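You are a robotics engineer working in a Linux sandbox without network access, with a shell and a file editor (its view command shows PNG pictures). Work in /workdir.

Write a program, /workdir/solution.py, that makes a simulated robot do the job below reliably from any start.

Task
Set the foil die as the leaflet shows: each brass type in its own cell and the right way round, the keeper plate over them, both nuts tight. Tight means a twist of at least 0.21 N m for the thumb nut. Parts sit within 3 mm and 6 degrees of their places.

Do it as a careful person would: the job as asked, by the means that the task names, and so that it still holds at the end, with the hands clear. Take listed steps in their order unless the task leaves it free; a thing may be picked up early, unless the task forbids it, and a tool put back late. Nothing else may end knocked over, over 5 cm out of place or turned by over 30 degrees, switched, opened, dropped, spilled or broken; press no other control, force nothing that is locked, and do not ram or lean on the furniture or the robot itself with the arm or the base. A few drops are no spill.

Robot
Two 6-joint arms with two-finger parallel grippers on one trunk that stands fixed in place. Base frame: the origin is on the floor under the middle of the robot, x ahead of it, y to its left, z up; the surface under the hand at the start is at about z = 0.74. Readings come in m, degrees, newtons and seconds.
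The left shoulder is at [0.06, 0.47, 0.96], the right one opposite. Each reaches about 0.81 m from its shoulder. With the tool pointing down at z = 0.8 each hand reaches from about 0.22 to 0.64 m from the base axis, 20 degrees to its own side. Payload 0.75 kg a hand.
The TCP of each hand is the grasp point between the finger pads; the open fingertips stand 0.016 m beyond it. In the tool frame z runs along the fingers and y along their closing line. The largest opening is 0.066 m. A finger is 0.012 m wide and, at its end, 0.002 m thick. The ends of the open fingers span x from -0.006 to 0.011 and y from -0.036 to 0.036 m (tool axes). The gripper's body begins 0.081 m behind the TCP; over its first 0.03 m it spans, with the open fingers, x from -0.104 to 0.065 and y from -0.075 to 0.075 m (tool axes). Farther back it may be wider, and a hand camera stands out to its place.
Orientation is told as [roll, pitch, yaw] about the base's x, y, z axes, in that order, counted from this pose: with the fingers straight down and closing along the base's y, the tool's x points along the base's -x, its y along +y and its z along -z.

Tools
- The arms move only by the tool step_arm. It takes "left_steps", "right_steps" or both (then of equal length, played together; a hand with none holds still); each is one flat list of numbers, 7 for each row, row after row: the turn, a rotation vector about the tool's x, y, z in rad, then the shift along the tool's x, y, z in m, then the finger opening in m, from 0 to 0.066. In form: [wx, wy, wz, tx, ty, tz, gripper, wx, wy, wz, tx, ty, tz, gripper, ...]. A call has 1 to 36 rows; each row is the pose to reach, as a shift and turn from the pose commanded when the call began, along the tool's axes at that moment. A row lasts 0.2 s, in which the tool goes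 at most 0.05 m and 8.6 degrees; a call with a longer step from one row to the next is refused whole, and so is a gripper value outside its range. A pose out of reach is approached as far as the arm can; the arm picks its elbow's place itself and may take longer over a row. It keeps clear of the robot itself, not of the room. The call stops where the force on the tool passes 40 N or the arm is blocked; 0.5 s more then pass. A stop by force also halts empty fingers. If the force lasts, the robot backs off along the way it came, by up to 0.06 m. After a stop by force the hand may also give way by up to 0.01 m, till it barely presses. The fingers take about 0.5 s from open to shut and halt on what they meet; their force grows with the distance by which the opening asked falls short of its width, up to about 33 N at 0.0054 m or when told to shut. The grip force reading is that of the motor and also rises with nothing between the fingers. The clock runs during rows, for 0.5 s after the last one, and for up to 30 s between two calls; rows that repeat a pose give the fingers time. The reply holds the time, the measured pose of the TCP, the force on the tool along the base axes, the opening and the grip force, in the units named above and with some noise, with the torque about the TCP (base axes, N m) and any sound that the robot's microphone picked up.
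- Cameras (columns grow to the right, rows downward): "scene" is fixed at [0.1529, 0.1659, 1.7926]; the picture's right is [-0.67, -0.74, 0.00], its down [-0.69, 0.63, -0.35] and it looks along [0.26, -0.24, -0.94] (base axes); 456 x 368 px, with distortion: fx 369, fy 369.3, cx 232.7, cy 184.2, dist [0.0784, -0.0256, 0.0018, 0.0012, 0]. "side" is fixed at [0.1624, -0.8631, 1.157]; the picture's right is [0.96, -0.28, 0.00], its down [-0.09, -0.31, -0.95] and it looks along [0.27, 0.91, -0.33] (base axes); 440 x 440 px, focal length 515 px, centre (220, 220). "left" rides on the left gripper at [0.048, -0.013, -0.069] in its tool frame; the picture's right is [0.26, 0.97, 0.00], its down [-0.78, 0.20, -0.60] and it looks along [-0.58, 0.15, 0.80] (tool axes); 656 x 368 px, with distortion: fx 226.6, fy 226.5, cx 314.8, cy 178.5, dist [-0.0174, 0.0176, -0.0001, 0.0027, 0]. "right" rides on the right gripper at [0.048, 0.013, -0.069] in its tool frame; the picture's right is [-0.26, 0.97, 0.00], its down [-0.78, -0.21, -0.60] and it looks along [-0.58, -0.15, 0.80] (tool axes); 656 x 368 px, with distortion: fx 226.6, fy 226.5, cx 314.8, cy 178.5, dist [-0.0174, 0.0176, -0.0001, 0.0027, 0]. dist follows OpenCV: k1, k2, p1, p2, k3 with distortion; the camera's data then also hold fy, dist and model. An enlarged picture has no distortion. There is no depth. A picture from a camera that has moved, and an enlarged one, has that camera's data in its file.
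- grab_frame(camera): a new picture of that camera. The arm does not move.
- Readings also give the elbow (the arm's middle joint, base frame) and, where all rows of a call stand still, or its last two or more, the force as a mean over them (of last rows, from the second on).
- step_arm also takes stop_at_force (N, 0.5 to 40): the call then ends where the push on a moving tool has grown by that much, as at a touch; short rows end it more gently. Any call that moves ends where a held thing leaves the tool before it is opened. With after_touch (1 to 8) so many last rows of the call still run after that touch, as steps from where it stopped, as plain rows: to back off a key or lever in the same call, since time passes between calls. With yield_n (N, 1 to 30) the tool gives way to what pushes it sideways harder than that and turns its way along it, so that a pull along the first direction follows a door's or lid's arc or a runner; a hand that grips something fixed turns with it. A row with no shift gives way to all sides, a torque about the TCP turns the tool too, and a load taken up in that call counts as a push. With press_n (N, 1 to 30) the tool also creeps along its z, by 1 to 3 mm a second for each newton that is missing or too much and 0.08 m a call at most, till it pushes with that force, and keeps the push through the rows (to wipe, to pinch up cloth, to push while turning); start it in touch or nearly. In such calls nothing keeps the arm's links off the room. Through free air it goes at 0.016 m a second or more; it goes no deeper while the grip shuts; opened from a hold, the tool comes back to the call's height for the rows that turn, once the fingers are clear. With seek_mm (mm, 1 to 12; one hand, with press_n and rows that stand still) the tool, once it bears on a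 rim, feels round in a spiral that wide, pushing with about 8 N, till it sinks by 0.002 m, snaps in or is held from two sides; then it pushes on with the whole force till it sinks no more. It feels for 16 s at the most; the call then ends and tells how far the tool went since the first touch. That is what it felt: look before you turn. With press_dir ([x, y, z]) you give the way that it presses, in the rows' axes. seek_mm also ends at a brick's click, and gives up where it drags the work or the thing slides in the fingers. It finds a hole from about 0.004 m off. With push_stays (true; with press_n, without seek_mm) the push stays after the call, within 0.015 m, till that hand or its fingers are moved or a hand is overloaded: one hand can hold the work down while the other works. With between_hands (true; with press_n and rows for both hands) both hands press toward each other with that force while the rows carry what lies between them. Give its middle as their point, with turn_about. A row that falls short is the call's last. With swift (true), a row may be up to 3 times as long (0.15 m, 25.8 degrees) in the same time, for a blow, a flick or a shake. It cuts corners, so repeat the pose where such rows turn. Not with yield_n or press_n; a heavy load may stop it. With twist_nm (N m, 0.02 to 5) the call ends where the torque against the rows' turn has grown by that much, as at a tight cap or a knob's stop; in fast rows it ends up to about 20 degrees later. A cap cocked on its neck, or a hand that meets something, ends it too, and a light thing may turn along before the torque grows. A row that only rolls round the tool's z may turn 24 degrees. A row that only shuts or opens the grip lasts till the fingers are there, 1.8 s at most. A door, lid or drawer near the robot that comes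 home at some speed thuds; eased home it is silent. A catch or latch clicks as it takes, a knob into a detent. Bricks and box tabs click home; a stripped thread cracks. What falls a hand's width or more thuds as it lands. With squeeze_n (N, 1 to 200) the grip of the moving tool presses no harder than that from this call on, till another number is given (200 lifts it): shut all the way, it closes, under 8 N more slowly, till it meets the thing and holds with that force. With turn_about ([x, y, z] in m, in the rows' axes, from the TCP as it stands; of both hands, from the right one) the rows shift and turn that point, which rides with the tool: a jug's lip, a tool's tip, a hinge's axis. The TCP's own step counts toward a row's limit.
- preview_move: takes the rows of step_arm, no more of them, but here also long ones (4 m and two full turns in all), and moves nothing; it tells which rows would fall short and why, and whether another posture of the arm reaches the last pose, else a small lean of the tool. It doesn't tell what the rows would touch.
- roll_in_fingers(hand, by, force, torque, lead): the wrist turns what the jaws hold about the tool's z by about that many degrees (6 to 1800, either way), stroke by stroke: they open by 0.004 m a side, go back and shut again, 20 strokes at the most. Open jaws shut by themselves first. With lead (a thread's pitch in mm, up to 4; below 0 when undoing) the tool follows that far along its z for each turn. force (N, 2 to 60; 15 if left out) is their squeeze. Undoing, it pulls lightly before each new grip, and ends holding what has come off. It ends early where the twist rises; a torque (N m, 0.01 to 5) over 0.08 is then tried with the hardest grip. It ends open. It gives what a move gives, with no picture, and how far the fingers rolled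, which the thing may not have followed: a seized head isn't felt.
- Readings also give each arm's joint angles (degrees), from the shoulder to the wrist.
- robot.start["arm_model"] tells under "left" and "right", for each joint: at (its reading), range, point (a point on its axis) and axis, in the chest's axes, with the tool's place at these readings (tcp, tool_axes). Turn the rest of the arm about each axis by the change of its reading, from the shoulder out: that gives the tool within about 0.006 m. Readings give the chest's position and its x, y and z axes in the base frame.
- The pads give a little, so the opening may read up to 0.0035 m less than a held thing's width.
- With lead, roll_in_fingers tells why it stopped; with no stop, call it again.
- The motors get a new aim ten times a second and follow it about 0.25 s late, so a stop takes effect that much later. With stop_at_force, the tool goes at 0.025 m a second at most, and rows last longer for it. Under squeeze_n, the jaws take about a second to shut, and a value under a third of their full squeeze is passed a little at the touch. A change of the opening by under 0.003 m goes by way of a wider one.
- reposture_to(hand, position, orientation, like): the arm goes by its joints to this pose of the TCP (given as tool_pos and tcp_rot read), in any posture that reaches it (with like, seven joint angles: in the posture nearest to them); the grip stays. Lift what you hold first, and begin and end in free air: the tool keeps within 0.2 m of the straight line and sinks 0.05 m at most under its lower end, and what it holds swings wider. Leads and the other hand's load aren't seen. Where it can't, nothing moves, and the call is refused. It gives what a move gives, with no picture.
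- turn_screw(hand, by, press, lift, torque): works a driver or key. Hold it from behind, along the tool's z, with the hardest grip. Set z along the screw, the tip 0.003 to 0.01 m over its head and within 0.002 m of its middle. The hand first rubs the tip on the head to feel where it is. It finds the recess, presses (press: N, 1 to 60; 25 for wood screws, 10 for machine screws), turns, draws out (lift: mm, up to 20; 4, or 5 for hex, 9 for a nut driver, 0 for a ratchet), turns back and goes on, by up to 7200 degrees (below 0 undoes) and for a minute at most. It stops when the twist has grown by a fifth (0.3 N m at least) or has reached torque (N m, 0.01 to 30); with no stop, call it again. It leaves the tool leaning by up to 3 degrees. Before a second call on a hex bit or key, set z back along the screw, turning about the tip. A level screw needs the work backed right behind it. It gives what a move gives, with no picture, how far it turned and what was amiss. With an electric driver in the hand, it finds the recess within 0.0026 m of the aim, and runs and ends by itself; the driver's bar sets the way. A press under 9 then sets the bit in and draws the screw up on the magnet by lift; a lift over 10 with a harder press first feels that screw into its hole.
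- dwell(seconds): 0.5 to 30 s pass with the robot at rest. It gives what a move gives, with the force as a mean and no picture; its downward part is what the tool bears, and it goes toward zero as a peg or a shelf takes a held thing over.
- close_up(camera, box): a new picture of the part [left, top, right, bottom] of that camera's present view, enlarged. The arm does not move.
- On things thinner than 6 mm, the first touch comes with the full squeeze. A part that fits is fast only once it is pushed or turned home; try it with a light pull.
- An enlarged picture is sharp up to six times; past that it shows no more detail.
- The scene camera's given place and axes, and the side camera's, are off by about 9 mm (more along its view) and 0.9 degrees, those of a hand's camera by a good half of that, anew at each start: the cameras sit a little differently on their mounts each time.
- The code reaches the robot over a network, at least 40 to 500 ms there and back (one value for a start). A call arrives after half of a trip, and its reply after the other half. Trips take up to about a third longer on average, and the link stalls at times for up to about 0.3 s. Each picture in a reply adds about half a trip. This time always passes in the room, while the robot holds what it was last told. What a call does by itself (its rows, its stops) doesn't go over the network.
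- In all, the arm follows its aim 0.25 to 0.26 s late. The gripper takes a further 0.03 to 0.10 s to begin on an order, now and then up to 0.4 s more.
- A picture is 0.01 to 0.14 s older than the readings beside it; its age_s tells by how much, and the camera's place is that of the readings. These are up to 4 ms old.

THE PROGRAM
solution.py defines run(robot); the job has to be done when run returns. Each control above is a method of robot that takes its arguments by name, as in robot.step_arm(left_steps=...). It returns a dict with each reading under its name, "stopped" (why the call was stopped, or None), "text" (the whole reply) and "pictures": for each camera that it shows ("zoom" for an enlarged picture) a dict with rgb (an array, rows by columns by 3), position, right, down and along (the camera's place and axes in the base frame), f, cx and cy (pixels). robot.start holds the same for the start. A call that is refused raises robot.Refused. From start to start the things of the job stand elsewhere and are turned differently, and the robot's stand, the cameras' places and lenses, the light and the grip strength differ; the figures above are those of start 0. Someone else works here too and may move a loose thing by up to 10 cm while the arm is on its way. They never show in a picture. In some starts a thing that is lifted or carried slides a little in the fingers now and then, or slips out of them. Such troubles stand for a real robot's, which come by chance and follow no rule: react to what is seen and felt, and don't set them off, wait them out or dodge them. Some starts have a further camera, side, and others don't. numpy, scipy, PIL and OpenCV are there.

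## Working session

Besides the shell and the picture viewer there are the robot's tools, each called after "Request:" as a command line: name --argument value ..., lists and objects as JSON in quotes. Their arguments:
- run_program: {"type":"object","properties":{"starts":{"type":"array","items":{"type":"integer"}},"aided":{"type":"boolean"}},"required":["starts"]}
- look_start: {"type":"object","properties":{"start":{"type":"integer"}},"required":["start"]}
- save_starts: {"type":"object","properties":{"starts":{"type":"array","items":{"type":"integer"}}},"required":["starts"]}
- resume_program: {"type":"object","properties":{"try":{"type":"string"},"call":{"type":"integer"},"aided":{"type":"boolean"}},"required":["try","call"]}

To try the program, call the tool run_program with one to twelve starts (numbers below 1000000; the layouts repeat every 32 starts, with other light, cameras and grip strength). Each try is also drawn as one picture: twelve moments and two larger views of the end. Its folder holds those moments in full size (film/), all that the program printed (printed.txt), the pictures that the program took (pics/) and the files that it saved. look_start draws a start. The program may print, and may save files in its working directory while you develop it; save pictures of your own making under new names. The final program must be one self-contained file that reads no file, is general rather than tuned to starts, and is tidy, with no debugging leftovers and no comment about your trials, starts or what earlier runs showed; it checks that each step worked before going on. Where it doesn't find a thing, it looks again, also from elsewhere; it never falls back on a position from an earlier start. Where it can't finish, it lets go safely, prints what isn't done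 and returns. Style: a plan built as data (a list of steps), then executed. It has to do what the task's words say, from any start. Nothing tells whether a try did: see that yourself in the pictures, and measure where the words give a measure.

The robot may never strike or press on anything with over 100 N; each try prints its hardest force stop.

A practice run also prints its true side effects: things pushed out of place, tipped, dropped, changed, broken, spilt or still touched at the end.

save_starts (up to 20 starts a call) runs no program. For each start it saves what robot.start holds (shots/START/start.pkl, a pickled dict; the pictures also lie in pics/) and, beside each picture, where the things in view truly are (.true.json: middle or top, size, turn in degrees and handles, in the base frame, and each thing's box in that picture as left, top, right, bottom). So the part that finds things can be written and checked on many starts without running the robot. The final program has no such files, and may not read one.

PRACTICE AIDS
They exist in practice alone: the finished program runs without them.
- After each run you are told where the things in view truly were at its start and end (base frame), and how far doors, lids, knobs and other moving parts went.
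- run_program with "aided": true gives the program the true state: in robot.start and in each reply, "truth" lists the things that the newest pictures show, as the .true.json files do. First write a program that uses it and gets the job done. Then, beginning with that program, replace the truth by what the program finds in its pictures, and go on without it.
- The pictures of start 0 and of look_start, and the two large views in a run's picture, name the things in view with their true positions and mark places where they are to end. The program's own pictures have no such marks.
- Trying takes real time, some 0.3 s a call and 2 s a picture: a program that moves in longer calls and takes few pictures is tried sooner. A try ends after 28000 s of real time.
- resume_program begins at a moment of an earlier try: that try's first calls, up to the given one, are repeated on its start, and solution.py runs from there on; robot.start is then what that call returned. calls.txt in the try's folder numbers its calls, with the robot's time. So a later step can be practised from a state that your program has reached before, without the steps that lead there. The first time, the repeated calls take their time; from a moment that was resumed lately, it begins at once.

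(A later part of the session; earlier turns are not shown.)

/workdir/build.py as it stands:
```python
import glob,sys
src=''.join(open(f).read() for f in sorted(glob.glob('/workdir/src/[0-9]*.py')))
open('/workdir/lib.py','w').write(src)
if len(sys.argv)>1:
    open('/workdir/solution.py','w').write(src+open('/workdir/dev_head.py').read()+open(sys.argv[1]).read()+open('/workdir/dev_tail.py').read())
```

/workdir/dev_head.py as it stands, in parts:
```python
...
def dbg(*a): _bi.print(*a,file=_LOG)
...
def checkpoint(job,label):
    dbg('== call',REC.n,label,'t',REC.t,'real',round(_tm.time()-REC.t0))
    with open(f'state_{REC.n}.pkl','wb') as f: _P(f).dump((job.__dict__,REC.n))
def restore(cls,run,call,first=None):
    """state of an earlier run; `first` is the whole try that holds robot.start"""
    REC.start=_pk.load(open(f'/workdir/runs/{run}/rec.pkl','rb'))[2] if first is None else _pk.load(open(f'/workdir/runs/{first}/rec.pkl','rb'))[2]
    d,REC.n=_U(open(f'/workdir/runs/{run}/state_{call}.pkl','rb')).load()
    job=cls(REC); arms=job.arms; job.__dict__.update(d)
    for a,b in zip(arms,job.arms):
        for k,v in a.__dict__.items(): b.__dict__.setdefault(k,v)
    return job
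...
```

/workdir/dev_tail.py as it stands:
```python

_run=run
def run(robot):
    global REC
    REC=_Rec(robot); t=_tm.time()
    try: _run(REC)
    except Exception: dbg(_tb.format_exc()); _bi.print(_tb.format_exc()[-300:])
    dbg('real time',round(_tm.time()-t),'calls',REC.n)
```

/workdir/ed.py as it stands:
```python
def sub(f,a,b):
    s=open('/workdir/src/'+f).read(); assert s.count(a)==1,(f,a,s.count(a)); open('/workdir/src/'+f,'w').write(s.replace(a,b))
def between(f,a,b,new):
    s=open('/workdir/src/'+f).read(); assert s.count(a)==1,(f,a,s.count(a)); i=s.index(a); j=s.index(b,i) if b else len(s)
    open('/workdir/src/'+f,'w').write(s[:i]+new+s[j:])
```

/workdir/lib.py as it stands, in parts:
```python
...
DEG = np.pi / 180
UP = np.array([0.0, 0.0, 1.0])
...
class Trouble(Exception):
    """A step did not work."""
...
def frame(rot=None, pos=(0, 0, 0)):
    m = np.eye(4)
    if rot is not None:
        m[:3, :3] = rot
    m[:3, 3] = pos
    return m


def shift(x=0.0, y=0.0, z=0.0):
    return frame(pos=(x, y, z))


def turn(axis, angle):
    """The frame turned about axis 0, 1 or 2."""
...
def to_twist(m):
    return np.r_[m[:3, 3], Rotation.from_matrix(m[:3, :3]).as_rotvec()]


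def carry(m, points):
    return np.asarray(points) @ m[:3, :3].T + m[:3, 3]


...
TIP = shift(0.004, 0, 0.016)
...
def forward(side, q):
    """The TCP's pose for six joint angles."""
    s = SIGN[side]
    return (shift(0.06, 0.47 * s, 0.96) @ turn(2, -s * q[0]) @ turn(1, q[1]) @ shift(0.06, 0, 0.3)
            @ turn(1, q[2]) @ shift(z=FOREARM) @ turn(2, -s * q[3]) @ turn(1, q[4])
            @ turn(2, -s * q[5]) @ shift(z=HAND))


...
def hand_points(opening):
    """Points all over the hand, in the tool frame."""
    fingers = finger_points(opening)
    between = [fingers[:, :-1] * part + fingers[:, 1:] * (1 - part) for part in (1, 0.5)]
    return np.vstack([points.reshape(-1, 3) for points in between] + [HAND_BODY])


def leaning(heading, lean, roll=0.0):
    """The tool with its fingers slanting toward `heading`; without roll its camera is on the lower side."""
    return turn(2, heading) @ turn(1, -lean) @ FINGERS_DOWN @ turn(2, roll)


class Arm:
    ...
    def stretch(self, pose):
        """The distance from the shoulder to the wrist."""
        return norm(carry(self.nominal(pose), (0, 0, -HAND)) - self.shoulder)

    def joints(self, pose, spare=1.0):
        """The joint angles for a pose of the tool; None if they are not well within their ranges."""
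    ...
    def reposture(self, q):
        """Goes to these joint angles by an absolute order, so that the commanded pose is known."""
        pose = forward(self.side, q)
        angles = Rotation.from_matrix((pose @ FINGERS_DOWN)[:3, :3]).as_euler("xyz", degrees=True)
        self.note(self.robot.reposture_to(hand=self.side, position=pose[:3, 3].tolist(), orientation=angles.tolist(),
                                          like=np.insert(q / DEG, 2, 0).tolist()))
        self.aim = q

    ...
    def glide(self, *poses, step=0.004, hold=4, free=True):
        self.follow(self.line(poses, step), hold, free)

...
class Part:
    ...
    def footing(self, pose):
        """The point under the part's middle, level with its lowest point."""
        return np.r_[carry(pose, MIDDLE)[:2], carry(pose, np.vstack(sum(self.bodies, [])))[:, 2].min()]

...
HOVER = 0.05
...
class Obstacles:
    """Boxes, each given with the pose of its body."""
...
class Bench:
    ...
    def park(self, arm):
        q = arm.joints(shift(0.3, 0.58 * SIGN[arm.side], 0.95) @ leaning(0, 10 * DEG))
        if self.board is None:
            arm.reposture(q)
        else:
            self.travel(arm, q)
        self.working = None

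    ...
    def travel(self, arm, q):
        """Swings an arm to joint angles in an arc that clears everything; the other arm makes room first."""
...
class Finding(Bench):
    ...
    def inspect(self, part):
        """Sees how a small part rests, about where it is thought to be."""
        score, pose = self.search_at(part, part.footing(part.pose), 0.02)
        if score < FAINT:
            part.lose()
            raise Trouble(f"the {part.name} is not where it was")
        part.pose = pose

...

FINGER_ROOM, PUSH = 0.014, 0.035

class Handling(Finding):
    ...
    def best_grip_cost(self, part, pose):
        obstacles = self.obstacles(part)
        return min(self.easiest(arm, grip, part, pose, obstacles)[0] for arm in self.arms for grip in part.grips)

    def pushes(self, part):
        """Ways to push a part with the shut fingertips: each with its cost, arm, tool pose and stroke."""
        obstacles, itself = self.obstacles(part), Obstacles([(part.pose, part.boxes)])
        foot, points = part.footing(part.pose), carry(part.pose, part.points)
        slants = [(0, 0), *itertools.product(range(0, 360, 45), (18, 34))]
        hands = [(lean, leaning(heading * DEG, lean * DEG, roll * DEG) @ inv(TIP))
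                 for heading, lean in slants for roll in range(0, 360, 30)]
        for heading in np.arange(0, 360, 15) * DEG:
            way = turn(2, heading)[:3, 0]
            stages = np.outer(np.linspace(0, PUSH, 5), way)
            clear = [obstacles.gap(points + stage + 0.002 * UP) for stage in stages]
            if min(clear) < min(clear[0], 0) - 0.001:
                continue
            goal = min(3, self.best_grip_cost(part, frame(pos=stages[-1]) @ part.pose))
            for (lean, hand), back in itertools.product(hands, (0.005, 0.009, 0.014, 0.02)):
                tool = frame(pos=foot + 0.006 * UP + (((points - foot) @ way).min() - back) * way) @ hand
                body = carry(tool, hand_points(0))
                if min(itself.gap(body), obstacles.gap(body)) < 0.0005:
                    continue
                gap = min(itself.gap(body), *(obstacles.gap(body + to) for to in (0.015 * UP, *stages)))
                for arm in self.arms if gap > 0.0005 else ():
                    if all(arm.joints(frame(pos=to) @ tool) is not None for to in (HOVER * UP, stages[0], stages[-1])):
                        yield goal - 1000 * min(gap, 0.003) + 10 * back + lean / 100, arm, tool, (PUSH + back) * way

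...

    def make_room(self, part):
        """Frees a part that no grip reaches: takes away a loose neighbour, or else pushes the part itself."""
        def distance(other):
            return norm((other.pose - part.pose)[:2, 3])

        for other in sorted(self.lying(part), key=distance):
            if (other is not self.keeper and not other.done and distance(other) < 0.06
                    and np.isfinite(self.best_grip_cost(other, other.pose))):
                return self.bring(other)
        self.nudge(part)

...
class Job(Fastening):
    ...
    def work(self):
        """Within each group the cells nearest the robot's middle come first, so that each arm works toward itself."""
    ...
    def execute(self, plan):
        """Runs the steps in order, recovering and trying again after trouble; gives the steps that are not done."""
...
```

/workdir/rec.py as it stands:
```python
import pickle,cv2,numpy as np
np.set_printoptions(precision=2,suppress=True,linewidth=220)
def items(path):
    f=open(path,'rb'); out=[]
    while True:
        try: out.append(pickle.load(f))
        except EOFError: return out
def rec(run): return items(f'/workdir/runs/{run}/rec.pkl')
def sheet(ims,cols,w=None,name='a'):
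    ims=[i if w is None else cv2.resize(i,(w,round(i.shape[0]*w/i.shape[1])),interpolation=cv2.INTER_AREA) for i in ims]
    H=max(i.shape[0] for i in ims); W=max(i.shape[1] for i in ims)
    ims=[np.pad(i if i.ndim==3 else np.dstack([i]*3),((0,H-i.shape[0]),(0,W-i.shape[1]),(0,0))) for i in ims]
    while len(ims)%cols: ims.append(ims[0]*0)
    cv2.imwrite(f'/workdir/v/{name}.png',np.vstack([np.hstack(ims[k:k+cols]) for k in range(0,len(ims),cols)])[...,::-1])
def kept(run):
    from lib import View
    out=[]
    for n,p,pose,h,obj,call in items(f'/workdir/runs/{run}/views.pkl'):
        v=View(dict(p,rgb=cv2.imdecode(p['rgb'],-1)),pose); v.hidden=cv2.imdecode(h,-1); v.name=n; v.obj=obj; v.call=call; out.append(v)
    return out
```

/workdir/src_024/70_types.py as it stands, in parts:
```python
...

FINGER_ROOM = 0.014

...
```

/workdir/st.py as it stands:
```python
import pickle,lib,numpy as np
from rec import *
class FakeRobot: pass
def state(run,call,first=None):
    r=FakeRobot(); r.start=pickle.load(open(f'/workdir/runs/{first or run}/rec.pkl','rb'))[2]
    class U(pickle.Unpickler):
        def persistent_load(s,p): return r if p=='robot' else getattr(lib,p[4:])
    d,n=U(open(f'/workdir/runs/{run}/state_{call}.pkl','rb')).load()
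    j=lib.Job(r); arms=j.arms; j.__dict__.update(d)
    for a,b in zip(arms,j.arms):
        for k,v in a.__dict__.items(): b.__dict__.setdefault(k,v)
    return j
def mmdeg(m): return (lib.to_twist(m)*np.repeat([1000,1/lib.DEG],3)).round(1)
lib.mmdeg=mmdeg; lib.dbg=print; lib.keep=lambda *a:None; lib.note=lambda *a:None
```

```bash
cd /workdir && python3 - <<'EOF'
from ed import *
between('70_types.py','    def pushes(self, part):','    def make_room','''    def strokes(self, part):
        """The free slides of a part, first those after which it is easiest to grip."""
        obstacles, points, strokes = self.obstacles(part), carry(part.pose, part.points) + 0.003 * UP, []
        for heading, length in itertools.product(np.arange(0, 360, 15) * DEG, (0.03, 0.06)):
            stroke = length * turn(2, heading)[:3, 0]
            gaps = [obstacles.gap(points + stage) for stage in np.linspace(0, stroke, 7)]
            if min(gaps) > min(gaps[0], 0.001) - 0.001:
                goal = frame(pos=stroke) @ part.pose
                strokes.append((min(3, self.best_grip_cost(part, goal)) + 5 * length + abs(goal[0, 3] - 0.35), stroke))
        return [stroke for _, stroke in sorted(strokes, key=lambda option: option[0])]

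    def pushers(self, part, stroke):
        """Ways to push a part with the shut fingertips: each with its cost, arm, first tool pose and travel."""
        obstacles, itself = self.obstacles(part), Obstacles([(part.pose, part.boxes)])
        foot, way = part.footing(part.pose), stroke / norm(stroke)
        rear = foot + 0.006 * UP + ((carry(part.pose, part.points) - foot) @ way).min() * way
        slants = [(0, 0), *itertools.product(range(0, 360, 45), (18, 34))]
        for (heading, lean), roll, back in itertools.product(slants, range(0, 360, 30), (0.005, 0.009, 0.014, 0.02)):
            tool = frame(pos=rear - back * way) @ leaning(heading * DEG, lean * DEG, roll * DEG) @ inv(TIP)
            hand, stages = carry(tool, hand_points(0)), [HOVER * UP, 0.015 * UP, *np.linspace(0, stroke + back * way, 5)]
            gap = min(itself.gap(hand), *(obstacles.gap(hand + stage) for stage in stages))
            for arm in self.arms:
                if gap > 0.0005 and all(arm.joints(frame(pos=stage) @ tool) is not None for stage in stages):
                    yield arm.stretch(tool) - 1000 * min(gap, 0.003) + 10 * back + lean / 100, arm, tool, stages[-1]

    def nudge(self, part):
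        """Pushes a part out into the open."""
        for stroke in self.strokes(part):
            options = list(self.pushers(part, stroke))
            if options:
                break
        else:
            raise Trouble(f"the fingers find no room by the {part.name}")
        _, arm, tool, push = min(options, key=lambda option: option[0])
        dbg('NUDGE', part.name, _, arm.side, push * 1000, tool[:3, 2])
        arm.opening = 0
        self.travel(arm, arm.joints(shift(z=HOVER) @ tool))
        arm.glide(shift(z=0.02) @ tool, tool)
        arm.glide(frame(pos=push) @ tool, step=0.003, free=False)
        arm.glide(frame(pos=0.9 * push) @ tool, frame(pos=0.9 * push + HOVER * UP) @ tool, step=0.006, hold=2)
        part.pose = frame(pos=0.9 * stroke) @ part.pose
        self.inspect(part)

''')
sub('70_types.py','FINGER_ROOM, PUSH = 0.014, 0.035','FINGER_ROOM = 0.014')
EOF
python3 build.py; cat > t22.py <<'EOF'
from st import *
from lib import *
import time
j=state('038_start112',289); C=j.types[3]
C.pose=[v for v in kept('038_start112') if v.name=='search C'][0].obj
t=time.time(); S=j.strokes(C); print(np.array(S[:4])*1000,time.time()-t)
for s in S[:3]:
    P=sorted(j.pushers(C,s),key=lambda o:o[0]); print(len(P),time.time()-t)
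    for c,a,tool,push in P[:1]: print(round(c,2),a.side,tool[:3,2],tool[:3,0],(tool@TIP)[:3,3]*1000,push*1000)
EOF
python3 t22.py
cat > e19.py <<'EOF'
def run(robot):
    job=restore(Job,'038_start112',289)
    job.platform=job.fixed[0][0]
    checkpoint(job,'x')
    job.execute(job.work()[4:5])
EOF
python3 build.py e19.py
```

```text
[[ 60.     0.     0.  ]
 [ 57.96 -15.53   0.  ]
 [ 57.96  15.53   0.  ]
 [ 51.96 -30.     0.  ]] 0.7660408020019531
10 4.07264256477356
-2.26 left [-0.31  0.   -0.95] [ 0.95 -0.   -0.31] [192.33  78.07 746.  ] [74.  0.  0.]
12 7.433112382888794
-1.62 left [-0.31  0.   -0.95] [ 0.95 -0.   -0.31] [189.34  86.99 746.  ] [ 77.27 -20.71   0.  ]
11 10.786255359649658
-2.26 left [-0.31  0.   -0.95] [ 0.95 -0.   -0.31] [192.67  70.03 746.  ] [71.48 19.15  0.  ]
```

Request:
resume_program --try "038_start112" --call 289 --aided true

```text
start 112: the program ran to its end; ended at 1141 s after 206 calls; force stops 0; side effects: none; picture: runs/039_start112/film.png
truly, at the start (base frame, m): letter b type middle [0.509, -0.261, 0.754], turned -82.0 degrees; letter r type middle [0.397, 0.178, 0.754], turned -101.0 degrees; letter i type middle [0.662, 0.257, 0.754], turned -63.0 degrees; letter m type middle [0.281, -0.272, 0.754], turned 167.0 degrees; letter c type middle [0.239, 0.095, 0.754], turned -19.0 degrees; letter a type middle [0.376, -0.36, 0.754], turned -71.0 degrees; letter s type middle [0.461, 0.229, 0.754], turned 113.0 degrees; letter k type middle [0.357, -0.091, 0.754], turned 0.0 degrees; diamond type middle [0.329, 0.173, 0.754], turned -142.0 degrees; letter n type middle [0.573, -0.259, 0.754], turned -18.0 degrees; letter o type middle [0.418, 0.294, 0.754], turned -104.0 degrees; figure eight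 type middle [0.582, -0.323, 0.754], turned 96.0 degrees; diamond type middle [0.548, 0.209, 0.754], turned -72.0 degrees; keeper plate middle [0.632, 0.017, 0.761], turned -94.0 degrees; thumb nut middle [0.494, 0.276, 0.75], turned -89.0 degrees; thumb nut middle [0.675, -0.258, 0.75], turned -140.0 degrees
truly, at the end (base frame, m): letter b type middle [0.506, -0.07, 0.764], turned -90.0 degrees; letter r type middle [0.506, -0.05, 0.764], turned -90.0 degrees; letter i type middle [0.506, -0.03, 0.764], turned -90.0 degrees; letter m type middle [0.506, -0.01, 0.764], turned -90.0 degrees; letter c type middle [0.217, 0.1, 0.748], turned 162.0 degrees; letter a type middle [0.376, -0.36, 0.754], turned -71.0 degrees; letter s type middle [0.461, 0.229, 0.754], turned 113.0 degrees; letter k type middle [0.357, -0.091, 0.754], turned 0.0 degrees; diamond type middle [0.329, 0.173, 0.754], turned -142.0 degrees; letter n type middle [0.573, -0.259, 0.754], turned -18.0 degrees; letter o type middle [0.418, 0.294, 0.754], turned -104.0 degrees; figure eight type middle [0.582, -0.323, 0.754], turned 96.0 degrees; diamond type middle [0.548, 0.209, 0.754], turned -72.0 degrees; keeper plate middle [0.632, 0.017, 0.761], turned -94.0 degrees; thumb nut middle [0.494, 0.276, 0.75], turned -89.0 degrees; thumb nut middle [0.675, -0.258, 0.75], turned -140.0 degrees
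set the C in cell 4: the C is not where it was
set the C in cell 4: the C is not where it was
set the C in cell 4: the C is not where it was
set the C in cell 4: the C is not where it was
set the C in cell 4: the C is not where it was
set the C in cell 4: the C is not where it was
set the C in cell 4: the C is not where it was
```

```bash
cd /workdir && grep -v "^spot" runs/039_start112/log.txt | cut -c1-150 | head -16; python3 - <<'EOF'
from rec import *
R=rec('039_start112')
for i,(n,k,r) in enumerate(R[:34]):
    if n=='step_arm' and 'left_steps' in k and k['left_steps'][6]==0: print(i,r['left_tool_pos'],r['left_tcp_rot'],r['left_contact_force'],[ (t['centre'],t['tilt']) for t in r.get('truth',[]) if 'letter c' in t['name']], r['text'].split('\n')[0][:60])
EOF
```

```text
== call 289 x t 0 real 0
== call 289 ('set the C in cell 4', 0) t 0 real 0
NUDGE C -2.2647660485643777 left [74.  0.  0.] [-0.31  0.   -0.95]
  #290 left hand out of reach, approached as far as the arm can: row 13 (row 13: the arm would meet the robot's body; short by 0.005 m and 1.0 degrees
  #291 left hand out of reach, approached as far as the arm can: row 1 (row 1: the arm would meet the robot's body; short by 0.006 m and 1.0 degrees)
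search C [276.67  78.07 740.  ] score -2 tilt 0 [243.67  89.57 768.  ]
TROUBLE set the C in cell 4 the C is not where it was
== call 300 ('set the C in cell 4', 1) t 673.5 real 32
search C [224.  78. 750.] score 151 tilt 90 [223.83  78.   740.  ]
NUDGE C -2.264249260912681 left [74.  0.  0.] [-0.31  0.   -0.95]
  #322 left hand out of reach, approached as far as the arm can: row 13 (row 13: the arm would meet the robot's body; short by 0.004 m and 1.0 degrees
  #323 left hand out of reach, approached as far as the arm can: row 1 (row 1: the arm would meet the robot's body; short by 0.007 m and 1.0 degrees)
search C [277.83  78.   740.  ] score -5 tilt 0 [244.83  89.5  768.  ]
TROUBLE set the C in cell 4 the C is not where it was
== call 332 ('set the C in cell 4', 2) t 749.7 real 95
search C [224.  78. 750.] score 149 tilt 90 [222.67  78.07 740.  ]
1 [0.1864, 0.0973, 0.8084] [0.1, -15.3, 176.6] [4.1, -9.5, -2.8] [([0.217, 0.1, 0.748], 90)] time: 641.4
2 [0.1864, 0.0975, 0.8074] [0.3, -15.2, 176.8] [0.6, -2.9, -1.3] [([0.217, 0.1, 0.748], 90)] time: 642.2
3 [0.2584, 0.0995, 0.8077] [-0.2, -15.3, 177.4] [-5.7, 7.5, 2.5] [([0.217, 0.1, 0.748], 90)] time: 649.6
4 [0.2533, 0.0964, 0.858] [0.1, -15.1, 177.4] [3.7, -5.9, 0.2] [([0.217, 0.1, 0.748], 90)] time: 654.6
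33 [0.1866, 0.0963, 0.8077] [0.4, -15.3, 176.7] [3.8, -7.9, -3.0] [([0.217, 0.1, 0.748], 90)] time: 717.9
```

```bash
cd /workdir && cat > e20.py <<'EOF'
def run(robot):
    import re
    job=Job(robot); arm=job.arms[0]; job.park(job.arms[1])
    arm.reposture(arm.joints(shift(.3,.15,.95)@leaning(0,0)))
    start=inv(forward('left',arm.aim)); out=[]
    for y in (.1,.3):
      for lean in (-15,0,18,34):
        for roll in (0,60,90,120,180):
            line=[]
            for x in (.15,.17,.19,.21,.23,.25):
                rows=[]; zs=np.r_[np.arange(.90,.745,-.005)]
                R=leaning(np.pi,lean*DEG,np.pi-roll*DEG)
                for z in zs:
                    s=to_twist(start@shift(x,y,z)@R@inv(TIP)); rows+=[*s[3:].tolist(),*s[:3].tolist(),0.0]
                try: t=robot.preview_move(left_steps=rows)['text']
                except robot.Refused as e: t='refused '+str(e)
                m=re.findall(r'row (\d+): ([a-z \']+)',t)
                if not out and not line: dbg(t[:700])
                line.append((round(zs[int(m[0][0])-1]*1000),m[0][1][-6:]) if m else ('-' if 'refused' not in t else 'R'))
            out.append(line); dbg(y,lean,roll,*line)
EOF
python3 build.py e20.py
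```

```text
(no output)
```

Request:
resume_program --try "038_start112" --call 2

```text
start 112: the program ran to its end; ended at 4 s after 0 calls; force stops 0; side effects: none; picture: runs/040_start112/film.png
truly, at the start (base frame, m): letter b type middle [0.509, -0.261, 0.754], turned -82.0 degrees; letter r type middle [0.397, 0.178, 0.754], turned -101.0 degrees; letter i type middle [0.662, 0.257, 0.754], turned -63.0 degrees; letter m type middle [0.281, -0.272, 0.754], turned 167.0 degrees; letter c type middle [0.239, 0.095, 0.754], turned -19.0 degrees; letter a type middle [0.376, -0.36, 0.754], turned -71.0 degrees; letter s type middle [0.461, 0.229, 0.754], turned 113.0 degrees; letter k type middle [0.357, -0.091, 0.754], turned 0.0 degrees; diamond type middle [0.329, 0.173, 0.754], turned -142.0 degrees; letter n type middle [0.573, -0.259, 0.754], turned -18.0 degrees; letter o type middle [0.418, 0.294, 0.754], turned -104.0 degrees; figure eight type middle [0.582, -0.323, 0.754], turned 96.0 degrees; diamond type middle [0.548, 0.209, 0.754], turned -72.0 degrees; keeper plate middle [0.632, 0.017, 0.761], turned -94.0 degrees; thumb nut middle [0.494, 0.276, 0.75], turned -89.0 degrees; thumb nut middle [0.675, -0.258, 0.75], turned -140.0 degrees
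truly, at the end (base frame, m): letter b type middle [0.509, -0.261, 0.754], turned -82.0 degrees; letter r type middle [0.397, 0.178, 0.754], turned -101.0 degrees; letter i type middle [0.662, 0.257, 0.754], turned -63.0 degrees; letter m type middle [0.281, -0.272, 0.754], turned 167.0 degrees; letter c type middle [0.239, 0.095, 0.754], turned -19.0 degrees; letter a type middle [0.376, -0.36, 0.754], turned -71.0 degrees; letter s type middle [0.461, 0.229, 0.754], turned 113.0 degrees; letter k type middle [0.357, -0.091, 0.754], turned 0.0 degrees; diamond type middle [0.329, 0.173, 0.754], turned -142.0 degrees; letter n type middle [0.573, -0.259, 0.754], turned -18.0 degrees; letter o type middle [0.418, 0.294, 0.754], turned -104.0 degrees; figure eight type middle [0.582, -0.323, 0.754], turned 96.0 degrees; diamond type middle [0.548, 0.209, 0.754], turned -72.0 degrees; keeper plate middle [0.632, 0.017, 0.761], turned -94.0 degrees; thumb nut middle [0.494, 0.276, 0.75], turned -89.0 degrees; thumb nut middle [0.675, -0.258, 0.75], turned -140.0 degrees

  File "solution.py", line 1063, in __init__
    self.arms = [Arm(robot, side) for side in SIGN]
                 ~~~^^^^^^^^^^^^^
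  File "solution.py", line 186, in __init__
    seen = camera_pose(robot.start["pictures"][side])
                       ~~~~~~~~~~~~~~~~~~~~~~~^^^^^^
KeyError: 'left'
```

```bash
cd /workdir && sed -i "s/job=Job(robot); arm=job.arms\[0\]; job.park(job.arms\[1\])/job=restore(Job,'038_start112',0); arm=job.arms[0]/" e20.py && python3 build.py e20.py
```

```text
(no output)
```

Request:
resume_program --try "038_start112" --call 2

```text
start 112: the program ran to its end; ended at 24 s after 241 calls; force stops 0; side effects: none; picture: runs/041_start112/film.png
truly, at the start (base frame, m): letter b type middle [0.509, -0.261, 0.754], turned -82.0 degrees; letter r type middle [0.397, 0.178, 0.754], turned -101.0 degrees; letter i type middle [0.662, 0.257, 0.754], turned -63.0 degrees; letter m type middle [0.281, -0.272, 0.754], turned 167.0 degrees; letter c type middle [0.239, 0.095, 0.754], turned -19.0 degrees; letter a type middle [0.376, -0.36, 0.754], turned -71.0 degrees; letter s type middle [0.461, 0.229, 0.754], turned 113.0 degrees; letter k type middle [0.357, -0.091, 0.754], turned 0.0 degrees; diamond type middle [0.329, 0.173, 0.754], turned -142.0 degrees; letter n type middle [0.573, -0.259, 0.754], turned -18.0 degrees; letter o type middle [0.418, 0.294, 0.754], turned -104.0 degrees; figure eight type middle [0.582, -0.323, 0.754], turned 96.0 degrees; diamond type middle [0.548, 0.209, 0.754], turned -72.0 degrees; keeper plate middle [0.632, 0.017, 0.761], turned -94.0 degrees; thumb nut middle [0.494, 0.276, 0.75], turned -89.0 degrees; thumb nut middle [0.675, -0.258, 0.75], turned -140.0 degrees
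truly, at the end (base frame, m): letter b type middle [0.509, -0.261, 0.754], turned -82.0 degrees; letter r type middle [0.397, 0.178, 0.754], turned -101.0 degrees; letter i type middle [0.662, 0.257, 0.754], turned -63.0 degrees; letter m type middle [0.281, -0.272, 0.754], turned 167.0 degrees; letter c type middle [0.239, 0.095, 0.754], turned -19.0 degrees; letter a type middle [0.376, -0.36, 0.754], turned -71.0 degrees; letter s type middle [0.461, 0.229, 0.754], turned 113.0 degrees; letter k type middle [0.357, -0.091, 0.754], turned 0.0 degrees; diamond type middle [0.329, 0.173, 0.754], turned -142.0 degrees; letter n type middle [0.573, -0.259, 0.754], turned -18.0 degrees; letter o type middle [0.418, 0.294, 0.754], turned -104.0 degrees; figure eight type middle [0.582, -0.323, 0.754], turned 96.0 degrees; diamond type middle [0.548, 0.209, 0.754], turned -72.0 degrees; keeper plate middle [0.632, 0.017, 0.761], turned -94.0 degrees; thumb nut middle [0.494, 0.276, 0.75], turned -89.0 degrees; thumb nut middle [0.675, -0.258, 0.75], turned -140.0 degrees
```

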